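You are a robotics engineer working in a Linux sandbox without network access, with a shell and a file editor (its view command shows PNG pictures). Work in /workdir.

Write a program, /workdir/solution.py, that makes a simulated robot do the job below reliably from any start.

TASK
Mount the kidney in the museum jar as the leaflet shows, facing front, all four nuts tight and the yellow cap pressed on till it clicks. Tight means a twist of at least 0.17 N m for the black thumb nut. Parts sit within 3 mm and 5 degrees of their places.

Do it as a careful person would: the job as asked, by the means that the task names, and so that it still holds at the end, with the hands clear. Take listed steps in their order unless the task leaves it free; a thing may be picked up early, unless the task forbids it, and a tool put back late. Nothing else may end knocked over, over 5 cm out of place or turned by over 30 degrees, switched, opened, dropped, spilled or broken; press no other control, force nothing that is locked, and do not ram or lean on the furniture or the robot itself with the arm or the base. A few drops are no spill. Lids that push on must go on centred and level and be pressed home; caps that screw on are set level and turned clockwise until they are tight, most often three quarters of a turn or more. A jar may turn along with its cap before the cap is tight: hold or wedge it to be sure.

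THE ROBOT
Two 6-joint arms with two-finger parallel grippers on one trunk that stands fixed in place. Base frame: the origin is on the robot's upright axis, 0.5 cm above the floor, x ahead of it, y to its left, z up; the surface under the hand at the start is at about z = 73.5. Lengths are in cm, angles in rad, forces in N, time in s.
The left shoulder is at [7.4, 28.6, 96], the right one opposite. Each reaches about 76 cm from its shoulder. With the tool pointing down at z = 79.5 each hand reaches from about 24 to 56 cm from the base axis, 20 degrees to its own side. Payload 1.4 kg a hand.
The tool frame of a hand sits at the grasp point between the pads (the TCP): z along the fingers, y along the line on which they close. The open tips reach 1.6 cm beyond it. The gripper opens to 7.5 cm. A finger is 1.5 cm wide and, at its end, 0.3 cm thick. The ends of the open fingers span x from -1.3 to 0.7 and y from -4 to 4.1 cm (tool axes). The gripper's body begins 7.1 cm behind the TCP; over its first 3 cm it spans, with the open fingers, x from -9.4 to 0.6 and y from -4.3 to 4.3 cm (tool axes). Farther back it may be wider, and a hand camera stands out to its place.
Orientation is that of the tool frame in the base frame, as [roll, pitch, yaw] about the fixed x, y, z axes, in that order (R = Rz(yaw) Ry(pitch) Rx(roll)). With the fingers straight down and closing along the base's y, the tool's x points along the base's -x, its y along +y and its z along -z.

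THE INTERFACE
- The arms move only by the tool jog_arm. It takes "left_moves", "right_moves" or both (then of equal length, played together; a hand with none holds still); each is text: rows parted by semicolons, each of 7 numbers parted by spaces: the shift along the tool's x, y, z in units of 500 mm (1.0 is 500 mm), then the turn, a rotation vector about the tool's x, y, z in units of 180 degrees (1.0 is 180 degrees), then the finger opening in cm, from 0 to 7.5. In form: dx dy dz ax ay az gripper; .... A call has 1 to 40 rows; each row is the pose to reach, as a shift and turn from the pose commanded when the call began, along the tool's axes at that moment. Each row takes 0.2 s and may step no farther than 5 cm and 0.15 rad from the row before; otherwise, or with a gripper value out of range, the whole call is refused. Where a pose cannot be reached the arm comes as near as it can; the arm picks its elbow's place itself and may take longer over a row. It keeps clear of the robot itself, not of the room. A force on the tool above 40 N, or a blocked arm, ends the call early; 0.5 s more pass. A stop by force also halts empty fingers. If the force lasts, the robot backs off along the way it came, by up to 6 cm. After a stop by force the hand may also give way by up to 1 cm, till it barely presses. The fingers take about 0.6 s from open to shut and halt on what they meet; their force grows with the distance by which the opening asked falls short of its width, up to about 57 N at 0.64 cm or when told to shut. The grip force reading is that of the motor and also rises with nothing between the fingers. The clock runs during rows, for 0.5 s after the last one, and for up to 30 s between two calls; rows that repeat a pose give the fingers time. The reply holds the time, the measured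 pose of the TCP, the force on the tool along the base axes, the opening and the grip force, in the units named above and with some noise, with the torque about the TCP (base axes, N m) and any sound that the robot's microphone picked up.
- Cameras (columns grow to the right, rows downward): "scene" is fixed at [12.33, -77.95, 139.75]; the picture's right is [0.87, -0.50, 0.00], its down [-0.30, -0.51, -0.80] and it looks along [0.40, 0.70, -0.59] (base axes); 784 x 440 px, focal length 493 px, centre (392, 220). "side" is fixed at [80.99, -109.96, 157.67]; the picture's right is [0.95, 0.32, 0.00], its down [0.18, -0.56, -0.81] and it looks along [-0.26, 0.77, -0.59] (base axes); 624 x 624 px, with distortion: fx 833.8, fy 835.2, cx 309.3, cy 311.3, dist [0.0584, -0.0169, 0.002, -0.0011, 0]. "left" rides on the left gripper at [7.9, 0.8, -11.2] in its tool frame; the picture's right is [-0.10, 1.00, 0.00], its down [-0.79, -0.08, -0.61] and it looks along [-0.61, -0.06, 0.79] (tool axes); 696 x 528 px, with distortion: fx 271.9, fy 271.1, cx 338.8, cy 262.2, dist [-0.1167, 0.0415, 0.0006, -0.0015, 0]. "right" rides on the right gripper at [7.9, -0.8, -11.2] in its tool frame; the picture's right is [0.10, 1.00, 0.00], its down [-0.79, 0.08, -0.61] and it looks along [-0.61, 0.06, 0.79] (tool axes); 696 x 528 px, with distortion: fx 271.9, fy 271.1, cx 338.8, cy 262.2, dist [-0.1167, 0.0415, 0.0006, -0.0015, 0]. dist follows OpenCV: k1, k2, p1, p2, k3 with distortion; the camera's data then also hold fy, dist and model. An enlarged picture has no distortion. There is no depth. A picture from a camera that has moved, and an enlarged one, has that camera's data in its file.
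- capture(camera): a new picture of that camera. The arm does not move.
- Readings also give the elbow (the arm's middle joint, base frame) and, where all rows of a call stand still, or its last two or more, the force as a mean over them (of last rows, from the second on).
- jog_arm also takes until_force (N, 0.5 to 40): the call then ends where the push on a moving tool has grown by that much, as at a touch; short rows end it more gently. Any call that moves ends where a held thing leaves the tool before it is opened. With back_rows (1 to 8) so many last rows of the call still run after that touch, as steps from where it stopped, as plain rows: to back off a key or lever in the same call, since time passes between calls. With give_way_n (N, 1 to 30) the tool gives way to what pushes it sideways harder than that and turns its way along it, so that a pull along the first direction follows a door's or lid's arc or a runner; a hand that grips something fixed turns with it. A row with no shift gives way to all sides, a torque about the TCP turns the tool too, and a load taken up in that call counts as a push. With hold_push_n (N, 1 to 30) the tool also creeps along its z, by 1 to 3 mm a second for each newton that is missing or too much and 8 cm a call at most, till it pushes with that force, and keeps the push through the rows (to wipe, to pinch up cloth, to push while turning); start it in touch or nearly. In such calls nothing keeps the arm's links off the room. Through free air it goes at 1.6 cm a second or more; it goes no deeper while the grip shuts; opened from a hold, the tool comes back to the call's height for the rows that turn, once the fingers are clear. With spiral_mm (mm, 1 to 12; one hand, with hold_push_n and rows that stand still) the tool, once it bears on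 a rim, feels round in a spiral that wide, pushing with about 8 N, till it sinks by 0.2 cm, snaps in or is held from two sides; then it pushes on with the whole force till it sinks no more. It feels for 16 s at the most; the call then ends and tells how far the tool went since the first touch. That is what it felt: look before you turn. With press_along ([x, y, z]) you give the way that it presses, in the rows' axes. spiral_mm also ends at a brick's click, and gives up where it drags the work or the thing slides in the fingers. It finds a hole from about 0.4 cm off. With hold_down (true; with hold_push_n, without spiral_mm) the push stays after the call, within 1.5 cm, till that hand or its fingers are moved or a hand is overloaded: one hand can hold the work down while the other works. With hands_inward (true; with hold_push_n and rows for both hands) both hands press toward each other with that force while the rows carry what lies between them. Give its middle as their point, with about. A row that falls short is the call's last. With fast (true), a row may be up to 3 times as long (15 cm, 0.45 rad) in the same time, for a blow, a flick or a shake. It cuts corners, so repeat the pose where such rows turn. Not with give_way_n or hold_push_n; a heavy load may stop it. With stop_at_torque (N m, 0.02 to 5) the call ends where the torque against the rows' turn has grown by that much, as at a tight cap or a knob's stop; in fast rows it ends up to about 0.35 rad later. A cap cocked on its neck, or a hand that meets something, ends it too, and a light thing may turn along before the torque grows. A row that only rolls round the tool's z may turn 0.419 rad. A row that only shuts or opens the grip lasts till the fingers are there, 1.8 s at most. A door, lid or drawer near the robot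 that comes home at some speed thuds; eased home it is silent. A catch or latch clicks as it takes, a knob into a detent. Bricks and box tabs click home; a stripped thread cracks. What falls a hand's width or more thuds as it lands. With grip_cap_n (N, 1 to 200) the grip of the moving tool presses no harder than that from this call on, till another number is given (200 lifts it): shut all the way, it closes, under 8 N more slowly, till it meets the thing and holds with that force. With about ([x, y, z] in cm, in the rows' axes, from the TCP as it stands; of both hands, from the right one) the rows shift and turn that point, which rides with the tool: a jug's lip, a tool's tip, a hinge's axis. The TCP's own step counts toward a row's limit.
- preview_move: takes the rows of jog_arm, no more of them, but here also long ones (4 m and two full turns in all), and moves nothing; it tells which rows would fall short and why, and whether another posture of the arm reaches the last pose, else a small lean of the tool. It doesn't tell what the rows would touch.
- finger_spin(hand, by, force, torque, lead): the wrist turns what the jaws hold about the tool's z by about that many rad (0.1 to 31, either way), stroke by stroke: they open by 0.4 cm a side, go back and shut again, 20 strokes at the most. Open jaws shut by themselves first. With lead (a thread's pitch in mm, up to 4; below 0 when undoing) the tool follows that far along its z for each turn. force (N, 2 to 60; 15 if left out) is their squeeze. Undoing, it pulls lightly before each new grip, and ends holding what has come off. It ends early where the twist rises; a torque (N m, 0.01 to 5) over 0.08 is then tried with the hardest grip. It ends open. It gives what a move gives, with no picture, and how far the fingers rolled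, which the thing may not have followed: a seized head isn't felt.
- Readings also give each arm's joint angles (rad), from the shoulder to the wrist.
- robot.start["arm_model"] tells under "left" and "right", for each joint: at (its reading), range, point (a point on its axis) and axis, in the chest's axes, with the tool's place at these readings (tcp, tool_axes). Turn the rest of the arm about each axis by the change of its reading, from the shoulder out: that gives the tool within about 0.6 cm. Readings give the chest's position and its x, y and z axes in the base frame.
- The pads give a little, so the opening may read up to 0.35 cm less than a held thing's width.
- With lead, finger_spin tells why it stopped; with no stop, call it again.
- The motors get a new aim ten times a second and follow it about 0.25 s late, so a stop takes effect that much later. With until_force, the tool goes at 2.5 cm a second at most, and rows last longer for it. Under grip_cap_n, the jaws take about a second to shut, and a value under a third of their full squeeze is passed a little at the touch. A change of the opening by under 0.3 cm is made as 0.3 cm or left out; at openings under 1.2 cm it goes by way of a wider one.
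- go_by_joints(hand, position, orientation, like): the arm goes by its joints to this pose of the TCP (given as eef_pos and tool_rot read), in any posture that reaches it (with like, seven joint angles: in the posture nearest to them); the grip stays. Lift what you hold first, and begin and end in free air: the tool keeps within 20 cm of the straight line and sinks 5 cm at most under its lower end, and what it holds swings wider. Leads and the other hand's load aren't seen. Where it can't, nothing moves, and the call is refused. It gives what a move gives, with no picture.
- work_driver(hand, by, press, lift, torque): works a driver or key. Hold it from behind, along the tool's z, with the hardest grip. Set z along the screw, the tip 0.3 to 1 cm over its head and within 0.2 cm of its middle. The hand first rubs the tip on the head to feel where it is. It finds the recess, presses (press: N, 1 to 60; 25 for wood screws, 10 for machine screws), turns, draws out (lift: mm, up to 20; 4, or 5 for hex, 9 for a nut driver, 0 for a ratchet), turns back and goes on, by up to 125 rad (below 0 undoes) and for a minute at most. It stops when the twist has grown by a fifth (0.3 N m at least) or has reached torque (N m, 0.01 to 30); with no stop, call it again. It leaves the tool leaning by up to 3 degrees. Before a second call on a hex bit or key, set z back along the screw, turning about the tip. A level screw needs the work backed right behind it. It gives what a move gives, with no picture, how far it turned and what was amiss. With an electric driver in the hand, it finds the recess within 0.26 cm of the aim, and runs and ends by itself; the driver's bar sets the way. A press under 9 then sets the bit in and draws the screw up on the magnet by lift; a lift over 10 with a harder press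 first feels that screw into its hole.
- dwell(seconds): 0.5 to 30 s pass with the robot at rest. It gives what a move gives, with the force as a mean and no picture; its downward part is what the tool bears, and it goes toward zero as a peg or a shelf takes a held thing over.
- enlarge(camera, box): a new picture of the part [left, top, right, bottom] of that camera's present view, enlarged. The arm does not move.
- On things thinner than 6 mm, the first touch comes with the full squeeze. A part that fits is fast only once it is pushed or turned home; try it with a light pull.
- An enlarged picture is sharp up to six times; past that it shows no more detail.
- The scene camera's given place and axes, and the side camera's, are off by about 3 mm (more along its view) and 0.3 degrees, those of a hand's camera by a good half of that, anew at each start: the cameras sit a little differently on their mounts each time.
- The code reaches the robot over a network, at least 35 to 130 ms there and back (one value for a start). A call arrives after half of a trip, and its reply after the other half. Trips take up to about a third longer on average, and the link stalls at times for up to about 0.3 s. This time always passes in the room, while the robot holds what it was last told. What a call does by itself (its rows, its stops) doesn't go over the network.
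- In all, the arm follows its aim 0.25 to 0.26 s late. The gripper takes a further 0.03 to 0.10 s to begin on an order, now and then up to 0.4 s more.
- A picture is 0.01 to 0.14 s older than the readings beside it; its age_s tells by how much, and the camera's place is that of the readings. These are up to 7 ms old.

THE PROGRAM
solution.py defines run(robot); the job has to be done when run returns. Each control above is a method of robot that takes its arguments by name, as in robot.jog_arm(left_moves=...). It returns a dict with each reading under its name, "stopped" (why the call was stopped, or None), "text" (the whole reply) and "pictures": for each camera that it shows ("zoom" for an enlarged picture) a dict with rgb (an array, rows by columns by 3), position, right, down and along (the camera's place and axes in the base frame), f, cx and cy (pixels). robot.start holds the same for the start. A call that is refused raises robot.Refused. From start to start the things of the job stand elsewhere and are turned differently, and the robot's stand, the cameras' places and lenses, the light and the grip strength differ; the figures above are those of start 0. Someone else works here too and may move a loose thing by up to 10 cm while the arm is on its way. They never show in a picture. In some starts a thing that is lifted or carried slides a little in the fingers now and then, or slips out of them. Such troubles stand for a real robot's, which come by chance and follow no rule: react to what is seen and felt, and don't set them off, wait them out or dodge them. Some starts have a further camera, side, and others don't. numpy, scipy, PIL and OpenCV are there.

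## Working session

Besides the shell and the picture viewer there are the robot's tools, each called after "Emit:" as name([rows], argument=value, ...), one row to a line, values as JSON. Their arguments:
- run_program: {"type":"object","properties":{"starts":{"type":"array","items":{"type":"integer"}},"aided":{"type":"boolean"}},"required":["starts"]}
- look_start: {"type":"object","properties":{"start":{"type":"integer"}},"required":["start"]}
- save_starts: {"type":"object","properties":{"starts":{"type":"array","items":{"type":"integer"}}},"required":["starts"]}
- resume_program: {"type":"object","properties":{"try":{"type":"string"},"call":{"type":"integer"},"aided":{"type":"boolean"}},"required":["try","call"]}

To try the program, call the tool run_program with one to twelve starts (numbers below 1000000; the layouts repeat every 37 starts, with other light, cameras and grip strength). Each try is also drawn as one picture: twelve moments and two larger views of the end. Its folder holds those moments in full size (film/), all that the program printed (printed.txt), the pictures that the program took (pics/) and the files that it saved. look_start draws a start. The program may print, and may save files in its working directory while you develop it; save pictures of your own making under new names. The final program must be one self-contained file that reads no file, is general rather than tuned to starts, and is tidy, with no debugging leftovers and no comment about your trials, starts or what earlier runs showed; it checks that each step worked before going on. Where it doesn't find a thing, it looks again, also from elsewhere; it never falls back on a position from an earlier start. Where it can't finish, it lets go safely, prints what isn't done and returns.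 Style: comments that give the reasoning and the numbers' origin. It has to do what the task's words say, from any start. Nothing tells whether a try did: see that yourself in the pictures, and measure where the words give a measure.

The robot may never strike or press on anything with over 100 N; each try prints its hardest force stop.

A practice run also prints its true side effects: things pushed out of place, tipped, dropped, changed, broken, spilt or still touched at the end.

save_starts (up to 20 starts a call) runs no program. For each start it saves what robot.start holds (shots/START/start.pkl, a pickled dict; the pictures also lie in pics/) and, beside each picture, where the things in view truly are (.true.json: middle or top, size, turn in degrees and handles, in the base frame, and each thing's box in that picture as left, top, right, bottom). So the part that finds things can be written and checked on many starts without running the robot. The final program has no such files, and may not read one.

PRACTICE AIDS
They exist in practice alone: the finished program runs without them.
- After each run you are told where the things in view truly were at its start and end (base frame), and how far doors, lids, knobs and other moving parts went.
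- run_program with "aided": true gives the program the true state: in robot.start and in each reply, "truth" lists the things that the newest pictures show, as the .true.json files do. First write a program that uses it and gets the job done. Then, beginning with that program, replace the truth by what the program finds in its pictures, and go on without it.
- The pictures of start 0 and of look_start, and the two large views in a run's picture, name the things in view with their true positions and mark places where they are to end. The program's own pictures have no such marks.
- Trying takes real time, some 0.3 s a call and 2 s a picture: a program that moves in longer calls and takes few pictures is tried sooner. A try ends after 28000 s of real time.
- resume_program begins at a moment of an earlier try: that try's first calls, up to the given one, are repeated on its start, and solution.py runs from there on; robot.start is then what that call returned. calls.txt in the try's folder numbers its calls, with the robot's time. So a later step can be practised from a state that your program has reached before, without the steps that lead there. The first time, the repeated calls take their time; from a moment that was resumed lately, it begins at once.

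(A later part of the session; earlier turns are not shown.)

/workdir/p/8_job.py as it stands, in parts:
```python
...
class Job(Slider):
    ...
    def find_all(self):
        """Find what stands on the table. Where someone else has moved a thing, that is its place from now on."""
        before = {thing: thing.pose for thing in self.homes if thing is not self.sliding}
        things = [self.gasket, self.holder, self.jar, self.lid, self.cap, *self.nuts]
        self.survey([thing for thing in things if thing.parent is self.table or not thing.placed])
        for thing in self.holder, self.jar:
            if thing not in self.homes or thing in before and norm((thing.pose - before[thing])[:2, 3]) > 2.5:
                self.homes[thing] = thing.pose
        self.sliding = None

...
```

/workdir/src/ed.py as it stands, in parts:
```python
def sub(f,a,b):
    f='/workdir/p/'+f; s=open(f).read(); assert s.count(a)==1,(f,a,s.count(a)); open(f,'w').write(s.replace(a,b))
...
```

Emit:
run_program(starts=[1,2,3,5,8,11,14,17])

```text
start 1: the program ran to its end; ended at 799 s after 698 calls; force stops 0; side effects: jar lid broken; picture: runs/061_start1/film.png
truly, at the start (base frame, cm): blue backing plate middle [60.4, 19.0, 80.7], turned -66.0 degrees; kidney mount middle [53.9, 16.1, 80.7], turned -66.0 degrees; red fibre gasket middle [38.1, 20.3, 75.9], turned -87.0 degrees; clear jar lid middle [65.1, -30.7, 75.8], turned 169.0 degrees; black thumb nut middle [34.9, -16.2, 75.0], turned 149.0 degrees; black thumb nut middle [40.0, -24.8, 75.0], turned -8.0 degrees; black thumb nut middle [47.5, -26.7, 75.0], turned -2.0 degrees; black thumb nut middle [43.7, -30.6, 75.0], turned -1.0 degrees; yellow filler cap middle [51.1, -34.7, 75.1], turned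 16.0 degrees; gasket rest middle [38.1, 20.3, 75.0], turned -87.0 degrees; museum jar middle [53.6, -7.4, 82.7], turned -79.0 degrees; plate holder middle [57.1, 17.5, 76.0], turned -66.0 degrees
truly, at the end (base frame, cm): blue backing plate middle [60.4, 19.0, 80.7], turned -66.0 degrees; kidney mount middle [53.9, 16.1, 80.7], turned -66.0 degrees; red fibre gasket middle [53.7, -7.4, 88.5], turned -79.0 degrees; clear jar lid middle [252.1, 420.1, -5998.3], turned -176.0 degrees; black thumb nut middle [34.9, -16.2, 75.0], turned 149.0 degrees; black thumb nut middle [40.0, -24.8, 75.0], turned -8.0 degrees; black thumb nut middle [45.1, -26.6, 75.0], turned -42.0 degrees; black thumb nut middle [43.1, -30.7, 75.0], turned 23.0 degrees; yellow filler cap middle [46.4, -40.3, 75.1], turned 145.0 degrees; gasket rest middle [38.1, 20.3, 75.0], turned -87.0 degrees; museum jar middle [53.6, -7.4, 82.7], turned -79.0 degrees; plate holder middle [57.1, 17.5, 76.0], turned -66.0 degrees
drop gasket (39.63 18.19 85.28 | -1.2 1.6 -86.1)
Mishap: test drop
drop lid (60.35 -26.38 93.29 | 0.5 9.4 3.7)
Mishap: test drop
Mishap: I can't find the lid
Mishap: I can't find the lid
Mishap: I can't find the lid
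Mishap: I can't find the lid
FAILED 6

start 2: the program ran to its end; ended at 827 s after 754 calls; force stops 0; side effects: jar lid broken; picture: runs/061_start2/film.png
truly, at the start (base frame, cm): blue backing plate middle [64.3, 24.2, 79.4], turned -83.0 degrees; kidney mount middle [57.3, 23.4, 79.4], turned -83.0 degrees; red fibre gasket middle [40.3, 19.0, 74.6], turned -92.0 degrees; clear jar lid middle [62.9, -30.3, 74.4], turned -54.0 degrees; black thumb nut middle [42.1, -4.7, 73.7], turned 30.0 degrees; black thumb nut middle [35.4, -24.3, 73.7], turned -110.0 degrees; black thumb nut middle [50.9, -17.0, 73.7], turned -13.0 degrees; black thumb nut middle [43.4, -12.8, 73.7], turned -28.0 degrees; yellow filler cap middle [42.7, -28.0, 73.8], turned -36.0 degrees; gasket rest middle [40.3, 19.0, 73.7], turned -92.0 degrees; museum jar middle [54.3, -0.4, 81.4], turned -90.0 degrees; plate holder middle [60.7, 23.8, 74.7], turned -83.0 degrees; molar tooth middle [60.4, -59.7, 76.3], turned -90.0 degrees
truly, at the end (base frame, cm): blue backing plate middle [64.3, 24.2, 79.4], turned -83.0 degrees; kidney mount middle [57.3, 23.4, 79.4], turned -83.0 degrees; red fibre gasket middle [54.2, -0.3, 87.2], turned -90.0 degrees; clear jar lid middle [326.5, 384.2, -5999.6], turned -54.0 degrees; black thumb nut middle [42.1, -4.7, 73.7], turned 30.0 degrees; black thumb nut middle [35.4, -24.3, 73.7], turned -110.0 degrees; black thumb nut middle [50.9, -17.0, 73.7], turned -13.0 degrees; black thumb nut middle [43.4, -12.8, 73.7], turned -28.0 degrees; yellow filler cap middle [42.1, -28.1, 73.8], turned -27.0 degrees; gasket rest middle [40.3, 19.0, 73.7], turned -92.0 degrees; plate holder middle [60.7, 23.8, 74.7], turned -83.0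 degrees; museum jar middle [54.3, -0.4, 81.4], turned -90.0 degrees
Mishap: the left arm stopped in row 6 (left hand): the held thing left the tool; the commanded pose is now the measured one
drop gasket (41.04 15.63 85.58 | -1.0 0.5 -90.9)
Mishap: test drop
drop lid (57.25 -29.79 88.77 | -2.9 1.9 -54.1)
Mishap: test drop
Mishap: I can't find the lid
Mishap: I can't find the lid
Mishap: I can't find the lid
Mishap: I can't find the lid
FAILED 6

start 3: the program ran to its end; ended at 439 s after 442 calls; force stops 0; side effects: none; picture: runs/061_start3/film.png
truly, at the start (base frame, cm): blue backing plate middle [68.9, 21.7, 81.2], turned -94.0 degrees; kidney mount middle [61.8, 22.2, 81.2], turned -94.0 degrees; red fibre gasket middle [35.8, 31.5, 76.4], turned -119.0 degrees; clear jar lid middle [59.5, -14.2, 76.2], turned -155.0 degrees; black thumb nut middle [39.4, -12.5, 75.5], turned 24.0 degrees; black thumb nut middle [35.1, -22.7, 75.5], turned 9.0 degrees; black thumb nut middle [35.5, -2.5, 75.5], turned -37.0 degrees; black thumb nut middle [31.9, -8.2, 75.5], turned -21.0 degrees; yellow filler cap middle [37.3, -33.1, 75.6], turned -45.0 degrees; museum jar middle [49.9, 5.3, 83.2], turned -82.0 degrees; gasket rest middle [35.8, 31.5, 75.5], turned -119.0 degrees
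truly, at the end (base frame, cm): 
drop gasket (38.79 26.75 93.14 | -1.8 -8.0 -166.2)
Mishap: test drop
drop lid (53.69 -8.58 94.14 | -4.1 -5.9 -132.1)
Mishap: test drop
Mishap: the fingers shut to 0.00 cm on the lid
Mishap: the fingers shut to 0.00 cm on the lid
Mishap: the fingers shut to 0.00 cm on the lid
Mishap: the fingers shut to 0.00 cm on the lid
FAILED 6

start 5: the program ran to its end; ended at 2280 s after 1053 calls; force stops 0; side effects: none; picture: runs/061_start5/film.png
truly, at the start (base frame, cm): blue backing plate middle [52.6, 28.0, 79.5], turned -52.0 degrees; kidney mount middle [47.0, 23.7, 79.5], turned -52.0 degrees; red fibre gasket middle [34.2, 19.4, 74.7], turned -72.0 degrees; clear jar lid middle [78.5, -15.4, 74.5], turned -133.0 degrees; black thumb nut middle [48.7, -4.5, 73.8], turned 68.0 degrees; black thumb nut middle [52.4, -25.2, 73.8], turned 125.0 degrees; black thumb nut middle [65.1, -8.8, 73.8], turned -33.0 degrees; black thumb nut middle [50.7, -19.2, 73.8], turned 12.0 degrees; yellow filler cap middle [57.9, -23.8, 73.9], turned -110.0 degrees; gasket rest middle [34.2, 19.4, 73.8], turned -72.0 degrees; plate holder middle [49.7, 25.8, 74.8], turned -52.0 degrees; museum jar middle [57.1, 3.3, 81.5], turned -60.0 degrees
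truly, at the end (base frame, cm): blue backing plate middle [52.6, 28.0, 79.5], turned -52.0 degrees; kidney mount middle [47.0, 23.7, 79.5], turned -52.0 degrees; red fibre gasket middle [57.1, 3.5, 87.3], turned -59.0 degrees; clear jar lid middle [67.6, -11.4, 75.4], turned -120.0 degrees; black thumb nut middle [48.7, -4.5, 73.8], turned 68.0 degrees; black thumb nut middle [52.4, -25.2, 73.8], turned 125.0 degrees; black thumb nut middle [65.6, -7.5, 73.9], turned -80.0 degrees; black thumb nut middle [50.7, -19.2, 73.8], turned 12.0 degrees; yellow filler cap middle [57.9, -23.8, 73.9], turned -110.0 degrees; gasket rest middle [34.2, 19.4, 73.8], turned -72.0 degrees; plate holder middle [49.7, 25.8, 74.8], turned -52.0 degrees; museum jar middle [57.1, 3.3, 81.5], turned -60.0 degrees
drop gasket (37.44 17.15 87.29 | -0.7 0.6 -68.0)
Mishap: test drop
drop lid (67.07 -11.34 91.16 | -6.2 -9.0 -108.1)
Mishap: test drop
Mishap: I can't find the nut
Mishap: I can't find the nut
Mishap: I can't find the nut
Mishap: I can't find the nut
FAILED 6

start 8: the program ran to its end; ended at 277 s after 278 calls; force stops 0; side effects: none; picture: runs/061_start8/film.png
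truly, at the start (base frame, cm): blue backing plate middle [78.3, 15.1, 80.2], turned -123.0 degrees; kidney mount middle [72.4, 18.9, 80.2], turned -123.0 degrees; red fibre gasket middle [53.7, 22.7, 75.4], turned -71.0 degrees; clear jar lid middle [66.0, -27.1, 75.3], turned 146.0 degrees; black thumb nut middle [47.2, -15.0, 74.5], turned 40.0 degrees; black thumb nut middle [45.0, -22.9, 74.5], turned -2.0 degrees; black thumb nut middle [50.8, -21.3, 74.5], turned -1.0 degrees; black thumb nut middle [46.1, -27.2, 74.5], turned -1.0 degrees; yellow filler cap middle [51.2, -47.4, 74.6], turned -131.0 degrees; gasket rest middle [53.7, 22.7, 74.5], turned -71.0 degrees
truly, at the end (base frame, cm): blue backing plate middle [78.3, 15.1, 80.2], turned -123.0 degrees; kidney mount middle [72.4, 18.9, 80.2], turned -123.0 degrees; red fibre gasket middle [58.9, -3.8, 88.0], turned -88.0 degrees; clear jar lid middle [58.9, -3.6, 89.7], turned 92.0 degrees; black thumb nut middle [47.2, -15.0, 74.5], turned 40.0 degrees; black thumb nut middle [45.0, -22.9, 74.5], turned -2.0 degrees; black thumb nut middle [50.8, -21.3, 74.5], turned -1.0 degrees; black thumb nut middle [46.1, -27.2, 74.5], turned -1.0 degrees; yellow filler cap middle [51.2, -47.4, 74.6], turned -131.0 degrees; museum jar middle [58.9, -3.7, 82.2], turned -88.0 degrees; plate holder middle [75.3, 17.0, 75.5], turned -123.0 degrees; gasket rest middle [53.7, 22.7, 74.5], turned -71.0 degrees; leaflet middle [97.9, -14.1, 87.1], turned -90.0 degrees
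drop gasket (54.29 15.43 92.00 | -0.9 0.7 -77.2)
Mishap: test drop
drop lid (63.85 -28.92 88.62 | -3.3 2.9 -34.4)
Mishap: test drop

start 11: the program ran to its end; ended at 828 s after 699 calls; force stops 0; side effects: jar lid broken; picture: runs/061_start11/film.png
truly, at the start (base frame, cm): blue backing plate middle [56.8, 16.5, 80.8], turned -93.0 degrees; kidney mount middle [49.8, 16.8, 80.8], turned -93.0 degrees; red fibre gasket middle [38.1, 13.2, 76.0], turned -96.0 degrees; clear jar lid middle [51.5, -31.5, 75.9], turned 99.0 degrees; black thumb nut middle [28.8, -23.3, 75.1], turned 23.0 degrees; black thumb nut middle [34.0, -35.2, 75.1], turned 0.0 degrees; black thumb nut middle [34.6, -25.3, 75.1], turned 77.0 degrees; black thumb nut middle [38.0, -30.5, 75.1], turned -30.0 degrees; yellow filler cap middle [42.4, -44.3, 75.2], turned 134.0 degrees; gasket rest middle [38.1, 13.2, 75.1], turned -96.0 degrees; museum jar middle [48.2, -7.5, 82.8], turned -96.0 degrees; plate holder middle [53.3, 16.7, 76.1], turned -93.0 degrees
truly, at the end (base frame, cm): blue backing plate middle [56.8, 16.5, 80.8], turned -93.0 degrees; kidney mount middle [49.8, 16.8, 80.8], turned -93.0 degrees; red fibre gasket middle [48.1, -7.6, 88.6], turned -96.0 degrees; clear jar lid middle [358.1, 347.4, -5998.2], turned 99.0 degrees; black thumb nut middle [28.8, -23.3, 75.1], turned 23.0 degrees; black thumb nut middle [34.0, -35.2, 75.1], turned 0.0 degrees; black thumb nut middle [34.6, -25.3, 75.1], turned 77.0 degrees; black thumb nut middle [38.0, -30.5, 75.1], turned -30.0 degrees; yellow filler cap middle [42.0, -48.3, 75.2], turned -142.0 degrees; gasket rest middle [38.1, 13.2, 75.1], turned -96.0 degrees; museum jar middle [48.2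, -7.5, 82.8], turned -96.0 degrees; plate holder middle [53.3, 16.7, 76.1], turned -93.0 degrees
drop gasket (34.11 -3.04 92.91 | 0.0 -0.7 -95.9)
Mishap: test drop
drop lid (45.58 -31.17 99.82 | -2.7 0.6 -80.5)
Mishap: test drop
Mishap: I can't find the lid
Mishap: I can't find the lid
Mishap: I can't find the lid
Mishap: I can't find the lid
FAILED 6

start 14: the program ran to its end; ended at 291 s after 297 calls; force stops 0; side effects: none; picture: runs/061_start14/film.png
truly, at the start (base frame, cm): blue backing plate middle [69.9, 15.8, 81.2], turned -103.0 degrees; kidney mount middle [63.0, 17.4, 81.2], turned -103.0 degrees; red fibre gasket middle [51.5, 26.3, 76.4], turned -115.0 degrees; clear jar lid middle [65.5, -34.3, 76.2], turned -104.0 degrees; black thumb nut middle [45.0, -3.0, 75.5], turned -33.0 degrees; black thumb nut middle [34.5, -21.7, 75.5], turned -77.0 degrees; black thumb nut middle [39.9, -3.6, 75.5], turned -16.0 degrees; black thumb nut middle [36.7, -14.6, 75.5], turned -13.0 degrees; yellow filler cap middle [43.3, -32.5, 75.6], turned 107.0 degrees; museum jar middle [56.5, -1.3, 83.2], turned -102.0 degrees; gasket rest middle [51.5, 26.3, 75.5], turned -115.0 degrees
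truly, at the end (base frame, cm): blue backing plate middle [69.9, 15.8, 81.2], turned -103.0 degrees; kidney mount middle [63.0, 17.4, 81.2], turned -103.0 degrees; red fibre gasket middle [56.5, -1.3, 89.0], turned -102.0 degrees; clear jar lid middle [56.6, -1.3, 90.6], turned -102.0 degrees; black thumb nut middle [45.0, -3.0, 75.5], turned -33.0 degrees; black thumb nut middle [34.5, -21.7, 75.5], turned -77.0 degrees; black thumb nut middle [39.9, -3.6, 75.5], turned -16.0 degrees; black thumb nut middle [36.7, -14.6, 75.5], turned -13.0 degrees; yellow filler cap middle [43.3, -32.5, 75.6], turned 107.0 degrees; museum jar middle [56.5, -1.3, 83.2], turned -102.0 degrees; plate holder middle [66.4, 16.6, 76.5], turned -103.0 degrees; gasket rest middle [51.5, 26.3, 75.5], turned -114.0 degrees; leaflet middle [89.3, -28.6, 88.1], turned -89.0 degrees
drop gasket (47.98 21.50 79.03 | -1.1 -0.5 -114.2)
Mishap: test drop
drop lid (62.55 -34.37 86.48 | -5.1 -0.7 -103.8)
Mishap: test drop

start 17: the program ran to its end; ended at 948 s after 748 calls; force stops 0; side effects: jar lid broken; picture: runs/061_start17/film.png
truly, at the start (base frame, cm): blue backing plate middle [66.9, 23.0, 80.6], turned -105.0 degrees; kidney mount middle [60.1, 24.7, 80.6], turned -105.0 degrees; red fibre gasket middle [37.3, 25.6, 75.8], turned -87.0 degrees; clear jar lid middle [67.8, -24.1, 75.6], turned -80.0 degrees; black thumb nut middle [33.9, -16.2, 74.9], turned -3.0 degrees; black thumb nut middle [38.7, -23.1, 74.9], turned -123.0 degrees; black thumb nut middle [34.1, -3.6, 74.9], turned 28.0 degrees; black thumb nut middle [33.3, -10.6, 74.9], turned -27.0 degrees; yellow filler cap middle [41.3, -30.4, 75.0], turned 134.0 degrees; gasket rest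 middle [37.3, 25.6, 74.9], turned -87.0 degrees; museum jar middle [51.2, 2.0, 82.5], turned -85.0 degrees
truly, at the end (base frame, cm): blue backing plate middle [66.9, 23.0, 80.6], turned -105.0 degrees; kidney mount middle [60.1, 24.7, 80.6], turned -105.0 degrees; red fibre gasket middle [51.2, 2.0, 88.4], turned -85.0 degrees; clear jar lid middle [293.4, 406.2, -5998.4], turned -82.0 degrees; black thumb nut middle [33.9, -16.2, 74.9], turned -3.0 degrees; black thumb nut middle [38.7, -23.1, 74.9], turned -123.0 degrees; black thumb nut middle [34.1, -3.6, 74.9], turned 28.0 degrees; black thumb nut middle [33.3, -10.6, 74.9], turned -27.0 degrees; yellow filler cap middle [41.3, -30.4, 75.0], turned 134.0 degrees; gasket rest middle [37.3, 25.7, 74.9], turned -87.0 degrees; museum jar middle [51.2, 2.0, 82.5], turned -85.0 degrees; plate holder middle [63.5, 23.9, 75.9], turned -105.0 degrees
drop gasket (39.36 21.22 90.26 | -0.5 0.6 -85.8)
Mishap: test drop
drop lid (59.24 -14.56 92.94 | -6.3 0.3 -81.5)
Mishap: test drop
Mishap: I can't find the holder or the jar or the lid or the cap or the nut or the nut or the nut or the nut
Mishap: I can't find the lid
Mishap: I can't find the lid
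Mishap: I can't find the holder or the jar or the lid or the cap or the nut or the nut or the nut or the nut
FAILED 6
```

```bash
cd /workdir && ./L 061.3 'STEP 6' 'nut \(|cap \(' 200 | head -40; grep -n "TROUBLE I can't find the holder" runs/061_start17/log.txt | head -1; ./L 061.17 'STEP 6' 'nut \(|cap \(' 170 | head -52
```

```text
[176 249s] ===== STEP 6 the lid on the gasket clock 174.6 MB 219
[176 250s] grip right 3.095160827898569 (0.51 -0.46 2.63 | 180.0 40.0 -42.0)
[183 258s] o028 0.3s r:0.87 lid (59.90 -14.35 -0.00 | -0.0 0.0 -155.4) d0.06
[186 260s] o029 0.2s r:0.89 lid (59.91 -14.37 -0.00 | -0.0 0.0 -155.4) d0.02
[195 267s] shut 1.91
[199 275s] TROUBLE test drop
[207 283s] o030 1.0s l:0.91/0.86/0.79 r:0.85/0.95/0.78 s:0.86/0.89/0.77 holder (65.77 21.75 -0.00 | 0.0 -0.0 -94.0) d0.02; blue p (-0.02 3.60 0.78 | -0.0 -0.0 -0.1) d0.00; kidney (0.00 -2.42 0.78 | 1.
[211 288s] o031 1.8s l:0.77/0.95 r:0.72/0.94 s:0.80/0.96 jar (50.34 5.20 -0.00 | -0.0 -0.0 -82.2) d0.05; gasket (-0.00 0.02 14.00 | -0.0 -0.0 -179.9) d0.02
[235 320s] guess 10.6s lid r(63 -10 0.77) s(62 -10 0.63) s(64 4 0.40) r(46 -11 0.31) s(66 -10 0.29) l(49 20 0.38) s(50 -10 0.37)
[239 330s] o037 6.2s l:0.69 r:0.52 s:0.55 lid (61.07 -11.27 2.01 | -0.0 0.1 178.7) d3.10
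[239 333s] grip right 3.7523326078587433 (0.25 0.78 2.48 | 180.0 52.0 72.0)
[250 344s] o038 0.9s r:0.54 lid (61.08 -11.26 2.01 | -0.0 0.1 178.7) d0.01
[254 352s] o039 5.3s l:0.68 r:0.52 s:0.72 lid (61.07 -11.26 2.00 | -0.0 0.0 178.7) d0.00
[257 356s] o040 1.0s r:0.53 lid (61.09 -11.26 2.00 | -0.0 0.1 178.7) d0.02
[261 365s] o041 6.0s l:0.72 r:0.51 s:0.86 lid (61.08 -11.26 2.00 | -0.0 0.0 178.7) d0.01
[266 369s] TROUBLE the fingers shut to 0.00 cm on the lid
[275 379s] o042 1.9s l:0.90/0.87/0.79 r:0.84/0.94/0.77 s:0.86/0.89/0.77 holder (65.87 21.75 -0.00 | 0.0 0.0 -94.1) d0.02; blue p (-0.02 3.60 0.78 | -0.0 -0.0 -0.1) d0.00; kidney (0.00 -2.42 0.78 | 1.4
[279 385s] o043 2.2s l:0.78/0.96 r:0.74/0.95 s:0.80/0.97 jar (50.44 5.20 -0.00 | -0.0 -0.0 -82.3) d0.01; gasket (-0.01 0.02 14.01 | -0.0 -0.0 -179.9) d0.01
[283 396s] o044 6.8s l:0.70 r:0.53 s:0.57 lid (61.09 -11.25 2.00 | -0.0 0.0 178.6) d0.02
[303 416s] grip right 3.742478109542134 (0.25 0.78 2.48 | 180.0 52.0 72.0)
[308 422s] o050 1.2s r:0.54 lid (61.13 -11.27 2.00 | -0.0 0.0 178.6) d0.01
[312 430s] o051 5.8s l:0.69 r:0.54 s:0.74 lid (61.13 -11.26 2.00 | -0.0 0.0 178.6) d0.00
[316 435s] o052 1.2s r:0.54 lid (61.14 -11.27 2.00 | -0.0 0.0 178.6) d0.01
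[320 443s] o053 5.2s l:0.67 r:0.53 s:0.86 lid (61.13 -11.26 2.00 | -0.0 0.0 178.6) d0.00
[328 449s] TROUBLE the fingers shut to 0.00 cm on the lid
[337 460s] o054 2.5s l:0.90/0.87/0.79 r:0.83/0.92/0.76 s:0.86/0.89/0.77 holder (65.94 21.73 -0.00 | 0.0 0.0 -94.1) d0.00; blue p (-0.02 3.60 0.78 | -0.0 -0.0 -0.1) d0.00; kidney (0.00 -2.42 0.78 | 1.4
[341 464s] o055 1.5s l:0.77/0.96 r:0.74/0.96 s:0.80/0.96 jar (50.49 5.17 0.00 | -0.0 -0.0 -82.3) d0.01; gasket (-0.02 0.02 14.01 | -0.0 -0.0 -179.9) d0.01
[345 472s] o056 4.9s l:0.67 r:0.54 s:0.56 lid (61.12 -11.26 2.00 | -0.0 0.0 178.6) d0.00
[365 491s] grip right 3.7446522074956263 (0.25 0.78 2.48 | 180.0 52.0 72.0)
[371 498s] o062 0.9s r:0.55 lid (61.15 -11.27 2.00 | -0.0 0.0 178.7) d0.01
[375 504s] o063 3.9s l:0.67 r:0.54 s:0.74 lid (61.14 -11.27 2.00 | -0.0 0.0 178.6) d0.00
[378 508s] o064 0.9s r:0.55 lid (61.14 -11.28 2.00 | -0.0 0.0 178.6) d0.01
[382 511s] TROUBLE the fingers shut to 0.00 cm on the lid
[391 521s] o065 2.0s l:0.91/0.87/0.79 r:0.84/0.94/0.77 s:0.86/0.89/0.76 holder (65.95 21.72 -0.00 | 0.0 0.0 -94.1) d0.00; blue p (-0.02 3.59 0.78 | -0.0 -0.0 -0.1) d0.00; kidney (0.00 -2.42 0.78 | 1.4
[395 525s] o066 1.1s l:0.77/0.96 r:0.75/0.96 s:0.80/0.96 jar (50.52 5.16 0.00 | -0.0 -0.0 -82.3) d0.00; gasket (-0.02 0.02 14.01 | -0.0 -0.0 -179.9) d0.01
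[399 534s] o067 5.4s l:0.69 r:0.54 s:0.58 lid (61.13 -11.26 2.00 | -0.0 0.0 178.6) d0.01
[419 553s] grip right 3.749543826867445 (0.25 0.78 2.48 | 180.0 52.0 72.0)
[424 559s] o073 0.8s r:0.55 lid (61.15 -11.28 2.00 | -0.0 0.0 178.7) d0.01
[428 567s] o074 4.8s l:0.68 r:0.53 s:0.71 lid (61.15 -11.26 2.00 | -0.0 0.0 178.6) d0.00
[431 570s] o075 1.0s r:0.54 lid (61.15 -11.28 2.00 | -0.0 0.0 178.6) d0.02
108:[327 541s] TROUBLE I can't find the holder or the jar or the lid or the cap or the nut or the nut or the nut or the nut
[167 217s] ===== STEP 6 the lid on the gasket clock 157.7 MB 219
[167 218s] grip right 3.1354829139776115 (-0.07 -0.68 2.63 | -180.0 40.0 -96.0)
[174 226s] o027 0.2s r:0.94 lid (67.78 -23.90 0.00 | 0.0 0.0 -79.9) d0.04
[178 229s] o028 0.1s r:0.94 lid (67.79 -23.89 0.00 | 0.0 0.0 -79.9) d0.01
[182 233s] shut 1.94
[185 239s] < jog_arm None ['heard: crash']
[186 240s] TROUBLE test drop
[194 250s] o029 0.9s l:0.93/0.89/0.71 r:0.87/0.94/0.70 s:0.86/0.85/0.70 holder (63.34 23.98 -0.00 | 0.0 0.0 -104.6) d0.05; blue p (-0.01 3.60 0.78 | -0.0 0.0 -0.0) d0.00;
[198 254s] o030 0.7s l:0.83/0.97 r:0.77/0.96 s:0.80/0.94 jar (51.15 2.14 0.00 | 0.0 0.0 -85.2) d0.03; gasket (0.02 0.02 14.00 | -0.0 0.0 -0.1) d0.00
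[222 277s] guess 6.3s lid s(39 25 0.30) r(39 25 0.29) s(52 -14 0.46) s(39 28 0.30) s(61 -13 0.33) r(39 28 0.23) l(45 18 0.28)
[226 286s] o036 5.1s l:-0.03 r:-0.06 s:0.48 lid (39.09 26.67 0.44 | 6.0 1.6 -179.5) d1.52
[230 296s] o037 5.6s l:-0.01 r:-0.06 s:-0.03 lid (51.63 -14.56 1.44 | -0.5 0.1 -175.0) d0.00
[234 306s] o038 5.4s l:-0.06 r:0.00 s:-0.05 lid (40.35 27.57 1.25 | -0.2 -0.4 -175.0) d0.00
[238 320s] o039 9.8s l:0.45 r:-0.06 s:-0.03 lid (63.32 -13.13 0.93 | -1.8 -21.8 -173.1) d1.84
[242 333s] o040 8.7s l:-0.04 r:-0.03 s:-0.02 lid (45.51 17.49 0.61 | 0.1 0.1 -150.0) d0.00
[248 348s] guess 8.6s lid s(51 -14 0.47) s(61 -13 0.34) s(39 25 0.29) r(61 -13 0.20) s(36 27 0.27) s(39 28 0.22) s(50 -17 0.31)
[251 356s] o041 4.9s r:-0.06 s:-0.03 lid (50.52 -14.68 1.29 | -0.3 0.2 -175.0) d0.00
[255 373s] o042 12.6s l:0.44 r:-0.04 s:0.00 lid (61.28 -12.68 1.67 | 16.0 0.3 -174.7) d1.07
[258 379s] o043 2.4s l:-0.15 s:0.44 lid (41.78 27.25 0.19 | 5.9 -1.4 -174.4) d0.85
[261 386s] o044 3.8s l:0.08 s:0.10 lid (38.88 25.34 1.69 | -0.3 0.3 180.0) d0.00
[264 392s] o045 3.7s l:-0.04 s:0.44 lid (40.09 27.57 -0.03 | 5.3 5.4 174.1) d1.43
[270 410s] guess 11.2s lid s(51 -14 0.45) r(52 -13 0.41) s(62 -13 0.29) r(39 25 0.25) r(36 28 0.33) r(61 -13 0.17) r(39 28 0.31)
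[274 423s] o046 8.4s l:0.03 r:-0.08 s:0.00 lid (50.79 -13.38 0.20 | -0.2 -0.3 -175.0) d0.00
[278 439s] o047 11.7s l:0.44 r:-0.06 s:-0.03 lid (63.20 -14.38 2.10 | -3.3 1.0 -173.6) d2.73
[282 450s] o048 6.5s l:-0.04 r:0.27 s:0.73 lid (39.18 25.66 1.05 | 6.3 0.5 -177.4) d1.55
[282 454s] guess 3.6s lid s(51 -14 0.48) s(61 -13 0.33) s(54 -18 0.28) s(87 -33 0.53) s(87 -30 0.46) s(86 -27 0.41) s(50 -17 0.27)
[284 458s] o049 1.2s s:-0.05 lid (51.33 -14.33 0.70 | 0.0 0.0 -175.0) d0.00
[286 460s] o050 1.4s s:0.06 lid (61.33 -13.33 0.70 | 0.0 0.0 -175.0) d0.00
[288 462s] o051 0.5s s:0.03 lid (54.33 -17.67 0.70 | -0.0 -0.0 -90.0) d0.00
[290 464s] o052 0.9s s:0.44 lid (86.42 -33.27 -0.16 | -4.9 2.7 -79.6) d1.04
[292 466s] o053 0.7s s:0.08 lid (86.67 -30.00 0.70 | -0.0 -0.0 -80.0) d0.00
[298 476s] guess 4.7s lid l(39 27 0.35) l(39 24 0.35) s(51 -14 0.49) r(39 27 0.21) s(61 -13 0.33) s(87 -27 0.38) l(44 27 0.25)
[302 487s] o054 6.3s l:0.02 r:0.41 s:-0.17 lid (39.37 26.22 0.51 | 10.0 0.4 -176.9) d0.68
[306 499s] o055 8.0s l:-0.00 r:-0.02 s:-0.05 lid (38.84 24.95 1.14 | 0.1 -0.1 -5.0) d0.00
[310 512s] o056 8.0s l:-0.03 r:-0.04 s:-0.01 lid (49.46 -16.58 0.83 | 0.0 0.0 -180.0) d0.00
[314 522s] o057 6.0s l:-0.05 r:-0.03 s:0.01 lid (61.38 -12.42 0.10 | -0.1 -0.0 -175.0) d0.00
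[317 527s] o058 1.1s r:0.74 s:0.13 lid (86.55 -25.82 0.65 | 7.2 -1.6 -85.3) d1.17
[317 528s] guess 1.3s lid r(37 27 0.27) r(20 1 0.30) r(37 -11 0.27) r(87 -34 0.48) r(91 -34 0.56) r(26 -11 0.24) r(35 -8 0.22)
[319 531s] o059 1.1s r:0.00 lid (37.33 27.33 0.70 | 0.0 0.0 -165.0) d0.00
[321 534s] o060 1.5s r:-0.06 lid (20.00 1.33 0.70 | 0.0 0.0 -75.0) d0.00
[323 537s] o061 1.3s r:-0.03 lid (36.67 -11.00 0.70 | 0.0 0.0 -145.0) d0.00
[325 539s] o062 0.5s r:0.55 lid (85.51 -34.80 1.36 | 2.9 -8.4 -178.1) d2.00
[327 541s] o063 1.1s r:0.56 lid (92.27 -34.58 -0.42 | 2.7 2.9 -177.4) d1.49
[327 541s] TROUBLE I can't find the holder or the jar or the lid or the cap or the nut or the nut or the nut or the nut
[334 550s] guess 3.0s holder l(63 25 0.52) s(38 25 0.39) r(38 25 0.26) s(63 25 0.18) s(37 27 0.23) r(37 27 0.22) l(63 19 0.23)
[338 561s] o064 8.1s l:0.93/0.89/0.72 r:-0.02/-0.00/0.60 s:-0.04/-0.00/0.58 holder (68.89 23.17 0.00 | -0.0 0.0 -104.3) d5.52; blue p (-0.01 3.60 0.78 | 0.0 0.0 -0.0) d0.
[338 561s] guess 0.5s holder l(63 26 0.54) l(62 20 0.25) l(73 -16 0.15) l(87 -5 0.15) l(70 -2 0.12) l(76 -15 0.12) l(84 -7 0.13)
[340 565s] o065 0.6s l:0.92/0.89/0.73 holder (63.57 26.09 -0.00 | -0.0 -0.0 -101.0) d1.00; blue p (-0.01 3.60 0.78 | 0.0 0.0 -0.0) d0.00; kidney (0.01 -2.42 0.78 | 1.5 0.
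[340 569s] guess 3.6s jar r(50 1 0.48) s(51 1 0.35) l(51 5 0.44) s(53 -2 0.30) s(51 -9 0.26) l(30 -9 0.22) l(51 -3 0.09)
[344 574s] o066 1.9s l:0.83/0.97 r:0.76/0.95 s:0.78/0.95 jar (51.15 2.10 0.00 | 0.0 0.0 -85.2) d0.52; gasket (0.02 0.02 14.00 | -0.0 0.0 -0.1) d0.00
[344 580s] guess 5.6s lid s(39 25 0.30) r(39 25 0.28) s(51 -14 0.49) s(61 -13 0.33) s(39 28 0.28) r(39 28 0.24) l(40 25 0.23)
[348 590s] o067 6.4s l:0.08 r:0.44 s:0.25 lid (39.37 25.89 -0.11 | -4.5 -0.3 -176.2) d1.90
```

```bash
cd /workdir && python3 - <<'E'
import sys; sys.path.insert(0,'src')
from ed import *
sub('8_job.py','''        things = [self.gasket, self.holder, self.jar, self.lid, self.cap, *self.nuts]
''','''        things = [self.gasket, self.holder, self.jar, self.lid]
        # A fallen lid may cover the small parts, so they aren't checked again before it is on.
        things += [thing for thing in (self.cap, *self.nuts) if not thing.placed or self.lid.parent is self.jar]
''')
E
cat p/1_base.py; sed -n 40,138p p/2_shapes.py; sed -n 170,256p p/2_shapes.py; cat fin
```

```text
"""Mount the kidney in the museum jar, in the order of the leaflet: blue plate, kidney mount,
gasket, lid, four thumb nuts, cap.

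The arms are soft, and their readings are off by far more than the millimetre that grooves and
studs allow, so all is done by sight. One Gaussian belief holds the poses of the things, the
mountings of the cameras and the errors of the joints. Each picture refines it: the things' known
outlines are laid on its edges. Reach and wrists leave few grips that will do, so grips, viewpoints
and paths are chosen on that belief with the arms' own kinematics.

Each step is checked by sight or by feel. After a mishap the hands draw back, everything is
found anew, and the step starts over. Lengths are in cm, angles in rad and forces in N.
"""
import re
from contextlib import suppress
from dataclasses import dataclass, replace
from functools import lru_cache

import cv2
import numpy as np
from scipy.linalg import block_diag
from scipy.spatial import ConvexHull
from scipy.spatial.distance import cdist
from scipy.spatial.transform import Rotation

DEG = np.pi / 180


class Trouble(Exception):
    """A step did not work out."""


class Slipped(Trouble):
    """The fingers lost their hold on something."""


# ---------------------------------------------------------------------------
# Poses are 4 x 4 matrices. These helpers broadcast over arrays of them.
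# ---------------------------------------------------------------------------

def shift(x=0.0, y=0.0, z=0.0):
    p = np.stack(np.broadcast_arrays(x, y, z), -1)
    T = np.tile(np.eye(4), p.shape[:-1] + (1, 1))
    T[..., :3, 3] = p
    return T


def turn(axis, angle):
    i, j = {"x": (1, 2), "y": (2, 0), "z": (0, 1)}[axis]
    T = np.tile(np.eye(4), np.shape(angle) + (1, 1))
    T[..., i, i] = T[..., j, j] = np.cos(angle)
    T[..., j, i] = np.sin(angle)
    T[..., i, j] = -np.sin(angle)
    return T


inv = np.linalg.inv


def apply(T, points):
    """Points (n x 3) carried by a pose, or by each of several poses."""
    return np.asarray(points, float) @ np.swapaxes(T[..., :3, :3], -1, -2) + T[..., None, :3, 3]


def nudge(T, step):
    """T after a shift and a rotation vector, both in its own axes."""
    D = shift(*step[:3])
    D[:3, :3] = Rotation.from_rotvec(step[3:]).as_matrix()
    return T @ D


def gap(A, B):
    """The step that nudges A into B."""
    D = inv(A) @ B
    return np.r_[D[:3, 3], Rotation.from_matrix(D[:3, :3]).as_rotvec()]


def norm(v):
    return np.linalg.norm(v, axis=-1)


def unit(v):
    return np.asarray(v, float) / np.maximum(norm(v), 1e-12)[..., None]


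def yaw_of(T):
    return np.arctan2(T[..., 1, 0], T[..., 0, 0])


def wrap(angle):
    return (angle + np.pi) % (2 * np.pi) - np.pi


def grid(*values):
    """All combinations of the given values, one to a row."""
    return np.stack(np.meshgrid(*values, indexing="ij"), -1).reshape(-1, len(values)).astype(float)


# ---------------------------------------------------------------------------
# Kinematics. Lengths and limits are those of robot.start["arm_model"], with
# each joint counted from the posture in which the upper arm stands upright and
# the forearm and the hand point straight ahead.
# ---------------------------------------------------------------------------

SHOULDERS = {"left": shift(6, 30, 96), "right": shift(6, -30, 96)}
JOINTS = [("z", (0, 0, 0)), ("y", (2, 0, 0)), ("y", (0, 0, 26.4)),
          ("y", (24.5, 0, 6)), ("z", (7.4, 0, 0)), ("x", (0, 0, 0))]
WRIST_TO_TOOL = shift(16.63, 0, -4.4) @ turn("y", np.pi / 2)
LOWEST = np.array([-2.5, -1.535, -1.3, -1.535, -1.535, -2.059])      # the elbow stays just short of straight
HIGHEST = np.array([2.5, 2.059, 1.483, 1.535, 1.535, 2.059])
PAD = (-0.05, 0.0, 1.0)    # the middle of a fingertip's gripping face, in tool axes
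PAD_HEIGHT = 0.78          # how far the tip's lowest corner lies under it, at 25 to 55 degrees of lean


def links(q):
    """The frames of the six joints and of the tool, seen from the shoulder."""
    T, frames = np.eye(4), []
    for i, (axis, offset) in enumerate(JOINTS):
        T = T @ shift(*offset) @ turn(axis, q[..., i])
        frames.append(T)
    return frames + [T @ WRIST_TO_TOOL]


def forward(q):
    return links(q)[-1]


def inverse(T):
    """Joint angles (elbow up) for tool poses seen from the shoulder, and the reach left over."""
    W = T @ inv(WRIST_TO_TOOL)
    swing = np.arctan2(W[..., 1, 3], W[..., 0, 3])
    W = turn("z", -swing) @ W
    pitch = np.arctan2(-W[..., 2, 0], W[..., 0, 0])
    out = W[..., 0, 3] - 2 - 7.4 * np.cos(pitch)
    up = W[..., 2, 3] + 7.4 * np.sin(pitch)
    upper, fore, span = 26.4, np.hypot(24.5, 6), np.hypot(out, up)
    bend = np.arccos(np.clip((span ** 2 - upper ** 2 - fore ** 2) / (2 * upper * fore), -1, 1))
    shoulder = np.arctan2(out, up) - np.arctan2(fore * np.sin(bend), upper + fore * np.cos(bend))
    elbow = bend - np.arctan2(24.5, 6)
    q = np.stack([swing, shoulder, elbow, pitch - shoulder - elbow,
                  np.arcsin(np.clip(W[..., 1, 0], -1, 1)), np.arctan2(-W[..., 1, 2], W[..., 1, 1])], -1)
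    return q, upper + fore - span


def jacobian(q, point=(0, 0, 0)):
    """How a point of the tool shifts and turns (shoulder axes) with each joint."""
    *frames, tool = links(q)
    axes = np.array([F[:3, "xyz".index(axis)] for F, (axis, _) in zip(frames, JOINTS)])
    levers = apply(tool, [point]) - [F[:3, 3] for F in frames]
    return np.vstack([np.cross(axes, levers).T, axes.T])


def weight_torques(q):
    """What the arm's own weight puts on each joint (N m), from rough masses of its links."""
    frames = links(q)
    p = [F[..., :3, 3] / 100 for F in frames]
    masses = [(1, 1.2, (p[1] + p[2]) / 2), (2, 0.9, (p[2] + p[3]) / 2),
              (3, 0.8, 0.3 * p[3] + 0.7 * p[4]), (5, 0.8, p[5] + 0.08 * frames[5][..., :3, 0])]
    return np.stack([sum((np.cross(at - p[j], [0, 0, -9.8 * kg]) * frames[j][..., :3, "xyz".index(axis)]).sum(-1)
                         for link, kg, at in masses if link >= j)
                     for j, (axis, _) in enumerate(JOINTS)], -1)


def leaning(heading, lean):
    """A tool with its pads at the origin, closing level, leant from straight down toward a heading."""
    return turn("z", heading) @ turn("y", np.pi - lean) @ inv(shift(*PAD))


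def rectangle(half_x, half_y, z):
    return grid(both(half_x), both(half_y), [z])[[0, 1, 3, 2]]


class Shape:
    """Edges to look for, solids that hide what lies behind them, and boxes to keep clear of."""

    def __init__(self):
        self.edges = np.zeros((0, 18))
        self.solids = []
        self.boxes = np.zeros((0, 3, 2))
        self.points = np.zeros((0, 3))

    def add(self, edges, look, weight, crease):
        """Edges are (end, end, normal, normal). Facets of a round side make no crease."""
        tint, level = LOOKS[look]
        rows = [np.r_[a, b, m, n, tint, level, weight, crease * (np.dot(m, n) < 0.6)] for a, b, m, n in edges]
        self.edges = np.vstack([self.edges, rows])

    def convex(self, points, look=None, weight=1.0, crease=0.0, solid=True, above=-np.inf):
        """A convex part. Edges no higher than `above` are left out: shadows blur them."""
        hull = ConvexHull(points)
        planes = hull.equations
        if solid:
            self.solids.append(np.unique(planes.round(5), axis=0))
        if look:
            edges = [(*points[np.delete(hull.simplices[i], k)], planes[i, :3], planes[j, :3])
                     for i, neighbours in enumerate(hull.neighbors) for k, j in enumerate(neighbours)
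                     if j > i and planes[i, :3] @ planes[j, :3] < 0.99999]
            self.add([e for e in edges if max(e[0][2], e[1][2]) > above + 1e-3], look, weight, crease)

    def opening(self, rim, look, weight=1.0, crease=1.0, facing=1):
        """The rim of a hole in a face that faces up (1) or down (-1)."""
        edges = []
        for a, b in zip(rim, np.roll(rim, -1, 0)):
            wall = unit(np.cross(b - a, [0, 0, 1]))
            edges.append((a, b, [0, 0, facing], wall * np.sign(wall @ (rim.mean(0) - a))))
        self.add(edges, look, weight, crease)

    def distance(self, points):
        """From each point to the nearest solid, or a little less."""
        return np.min([(points @ planes[:, :3].T + planes[:, 3]).max(-1) for planes in self.solids], 0)

    def box(self, x, y, z):
        """Room that the thing takes up. Returns the corners; points every 1.5 cm mark the box's edges."""
        self.boxes = np.vstack([self.boxes, [np.sort([x, y, z])]])
        points = grid(*[np.linspace(a, b, int(abs(b - a) / 1.5) + 2) for a, b in (x, y, z)])
        on_faces = sum(np.isin(points[:, i], ends) for i, ends in enumerate((x, y, z)))
        self.points = np.vstack([self.points, points[on_faces >= 2]])
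        return grid(x, y, z)


def jar_shape():
    s = Shape()
    s.box(both(9), both(6.5), (0, 1.52))
    s.box(both(5.8), both(3.4), (1.52, FLANGE_TOP))
    s.convex(np.vstack([grid(both(9), both(6.38), (0.12, 1.4)), grid(both(8.88), both(6.5), (0.12, 1.4)),
                        grid(both(8.88), both(6.38), (0, 1.52))]), "dark", above=0.12)
    s.convex(s.box(both(8.2), both(5.3), (13.2, FLANGE_TOP)), "glass", 0.7, 0.5, solid=False)
    for x in (-5.2, -4.6), (4.6, 5.2):
        for a, b in (-0.46, 0.04), (0.67, 1.64), (2.27, 2.8):
            s.convex(np.vstack([grid(x, (a, b), (JAR_FLOOR, 13.1)), grid(x, (a + 0.2, b - 0.2), [13.71])]),
                     "plain", 0.6, 0.5)
    for x, y in STUDS:
        s.box((x - 0.25, x + 0.25), (y - 0.25, y + 0.25), (FLANGE_TOP, STUD_TOP))
        s.convex(lathe([(0.25, FLANGE_TOP), (0.25, STUD_TOP - 0.17), (0.14, STUD_TOP)], x, y, 16), "steel", 1.5)
    return s


def holder_shape():
    s = Shape()
    s.convex(s.box(both(7), both(6), (0, 0.78)), "wood", crease=0.5, above=0)
    for x in (-6.38, -3.62), (3.62, 6.38):
        for y in (-4.0, -2.73), (-2.06, -0.83), (2.0, 3.28), (3.94, 5.18):
            s.convex(s.box(x, y, (0.78, 3.38)), "steel", 0.5, 1.0, above=0.78)
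    return s


def plate_shape():
    s = Shape()
    s.convex(s.box(both(5.1), both(0.22), (0, SHEET_HEIGHT)), "blue", crease=0.3)
    return s


def mount_shape():
    s = Shape()
    s.convex(s.box(both(5.1), both(0.23), (0, SHEET_HEIGHT)), "glass", crease=0.6, solid=False)
    for x, depth, z in [((-2.9, 1.2), 0.95, (3.2, 8.2)), ((-2.6, 1.2), 1.35, (2.4, 9)), ((-2.2, 0.8), 2.05, (1.5, 9.7)),
                        ((-1.6, 0.8), 1.4, (1, 10.15)), ((1, 3.05), 1.05, (1, 5)), ((1, 3.6), 1.2, (5, 7.3))]:
        s.box(x, (-depth, -0.23), z)        # the kidney, then its ureter and its vessels
    # The kidney is a low dome on this outline (x, z). It is known less well than the glass.
    outline = np.array([(-3, 5.6), (-2.92, 7.4), (-2.5, 9), (-1.5, 10), (-0.45, 10.22), (0.5, 10), (1.05, 9.2),
                        (1, 2), (0.55, 1.25), (-0.4, 0.98), (-1.5, 1.2), (-2.45, 2.2), (-2.92, 3.8)])
    middle = np.array([-1, 5.6])
    s.convex(np.vstack([np.insert(middle + (outline - middle) * scale, 1, y, axis=1) for y, scale in
                        ((-0.23, 1), (-0.9, (0.97, 0.98)), (-1.6, (0.7, 0.9)), (-2.05, (0.25, 0.7)))]), "red", 0.3)
    return s



def nut_shape():
    s = Shape()
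    s.box(both(1.1), both(1.1), (0, NUT_HEIGHT))
    s.convex(lathe([(0.75, 0), (0.75, 0.45)]), "dark", 0.7)
    s.convex(lathe([(1.17, 0.42), (1.28, 0.52), (1.28, 1.2), (1.17, 1.3)]), "dark", 0.5)
    s.convex(lathe([(1.17, 1.3), (1.17, NUT_HEIGHT)]), "plain", 1.0, 1.0, above=1.3)      # its top shines grey
    s.opening(lathe([(0.275, NUT_HEIGHT)]), "bright", 2.0)
    s.opening(lathe([(0.275, 0)]), "bright", 2.0, facing=-1)
    s.opening(lathe([(0.73, 0)]), "plain", 2.0, facing=-1)      # the collar's end shines too, when it is up
    return s


def cap_shape():
    s = Shape()
    s.box(both(1.2), both(1.2), (0, CAP_HEIGHT))
    s.convex(lathe([(1.35, 0), (1.35, 1.5), (1.25, CAP_HEIGHT)]), "yellow")
    s.opening(lathe([(1.03, 0)]), "plain", facing=-1)
    return s


# A finger from its tip to its root: tool z, the x of its two edges, and its thickness.
FINGER = np.array([(1.6, -0.55, 0.45, 0.22), (0, -1.75, 0.65, 0.48), (-1, -2.45, 0.67, 0.65), (-3, -3.9, 0.75, 1.33),
                   (-4.4, -5.3, 0.85, 1.85), (-5.7, -9.3, 1.0, 2.4), (-9, -9.4, 1.0, 2.4)])


def finger_outline(opening):
    """The fingertips as the hand's own camera sees them: the mean over many mountings of the camera."""
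    s = Shape()
    path = np.array([(-2.39, 0, -0.94), (-1.74, 0, 0.08), (-0.49, 0, 1.44), (0.47, 0.02, 1.47), (0.61, 0.23, 1.45),
                     (0.64, 0.46, 0.03), (0.66, 0.69, -1.34), (0.72, 1.31, -3.01)]) + [-0.04, opening / 2, -0.02]
    for side in -1, 1:
        for a, b in zip(path * [1, side, 1], path[1:] * [1, side, 1]):
            to_eye = unit([7.9, 0, -11.2] - a)
            out = 0.1 * side * unit(np.cross(to_eye, b - a))
            s.add([(a, b, out + to_eye, out - to_eye)], "dark", 1, 0)
    return s


@lru_cache
def hand_shape(opening):
    """What of a hand hides things, with 1 mm to spare."""
    s = Shape()
    for side in -1, 1:
        for part in FINGER[:3], FINGER[2:5], FINGER[4:]:
            s.convex(np.vstack([grid((a - 0.1, b + 0.1), side * (opening / 2 + np.array([-0.1, t + 0.1])), [z + 0.1])
                                for z, a, b, t in part]))
    s.convex(grid((-9.4, 0.8), both(4.6), (-6.3, -10.1)))
    s.convex(grid((-8, -1.2), both(3.3), (-10, -24)))
    s.convex(grid((-1.2, 7), both(1.2), (-11.8, -13)))
    s.convex(grid((6.9, 10.1), both(2), (-10.7, -13.9)))
    return s


@lru_cache
def hand_balls(opening):
    """A hand as balls (x, y, z, radius): points on the fingers, then body, motor and camera."""
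    balls = []
    for z in 1.6, 1.0, 0.4, -0.3, -1, -1.8, -2.6, -3.5, -4.4, -5.1, -5.7, -7.3, -9:
        a, b, thickness = (np.interp(-z, -FINGER[:, 0], FINGER[:, i]) for i in (1, 2, 3))
        y = opening / 2 + np.array([0, thickness])
        balls.append(grid(np.linspace(a, b, min(int(b - a) + 2, 6)), np.r_[y, -y], [z], [0]))
    return np.vstack(balls + [grid((-7.8, -4.4, -1), (-2.7, 0, 2.7), [-8.6], [1.8]),
                              grid((-8.8, -6, -2.8, 0), both(3.7), [-7.7], [0.8]),
                              grid([-4.4], [0], (-11.5, -15), [3.4]), CAMERA_BALLS])


# The camera and its bracket on the tool, the wrist on the fourth joint and the forearm on the third, as balls.
CAMERA_BALLS = np.array([(1.5, 0, -12, 1), (3, 0, -12, 1), (5, 0, -12, 1), (8.3, 0, -12, 2)])
WRIST_BALLS = np.array([(0, 0, 0, 4.2), (3.7, 0, 1.5, 4), (7.4, 0, 0, 3.5), (7.4, 0, 3, 4), (7.4, 0, 6.5, 4)])
FOREARM_BALLS = np.array([(0, 0, 0, 5.5)] + [(x, 0, 6, 4) for x in (4, 8, 12, 16, 20)])

# Where the robot won't let these balls go, as mapped with preview_move: its stand and its mast, and the upper arm.
BODY = np.array([[(-20, 18), (-45, 45), (0, 92)], [(-5, 5), (-5, 5), (0, 160)]], float)
UPPER_ARM = np.array([[(-4, 4), (-4, 4), (-4, 30)]], float)


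def arm_shape(q):
    """What of an arm hides things, seen from its shoulder: upper arm, forearm and wrist."""
    s, frames = Shape(), links(q)
    s.convex(apply(frames[1], grid(both(4.5), both(4.5), (-4, 31))))
    s.convex(apply(frames[2], grid((-2, 27), both(4), (0, 10))))
    s.convex(apply(frames[3], grid((-3.5, 11), both(4), (-3.5, 10))))
    return s


#!/bin/bash
cat p/[1-8]*.py | grep -v '^ *log(' > ${1:-solution.py}
```

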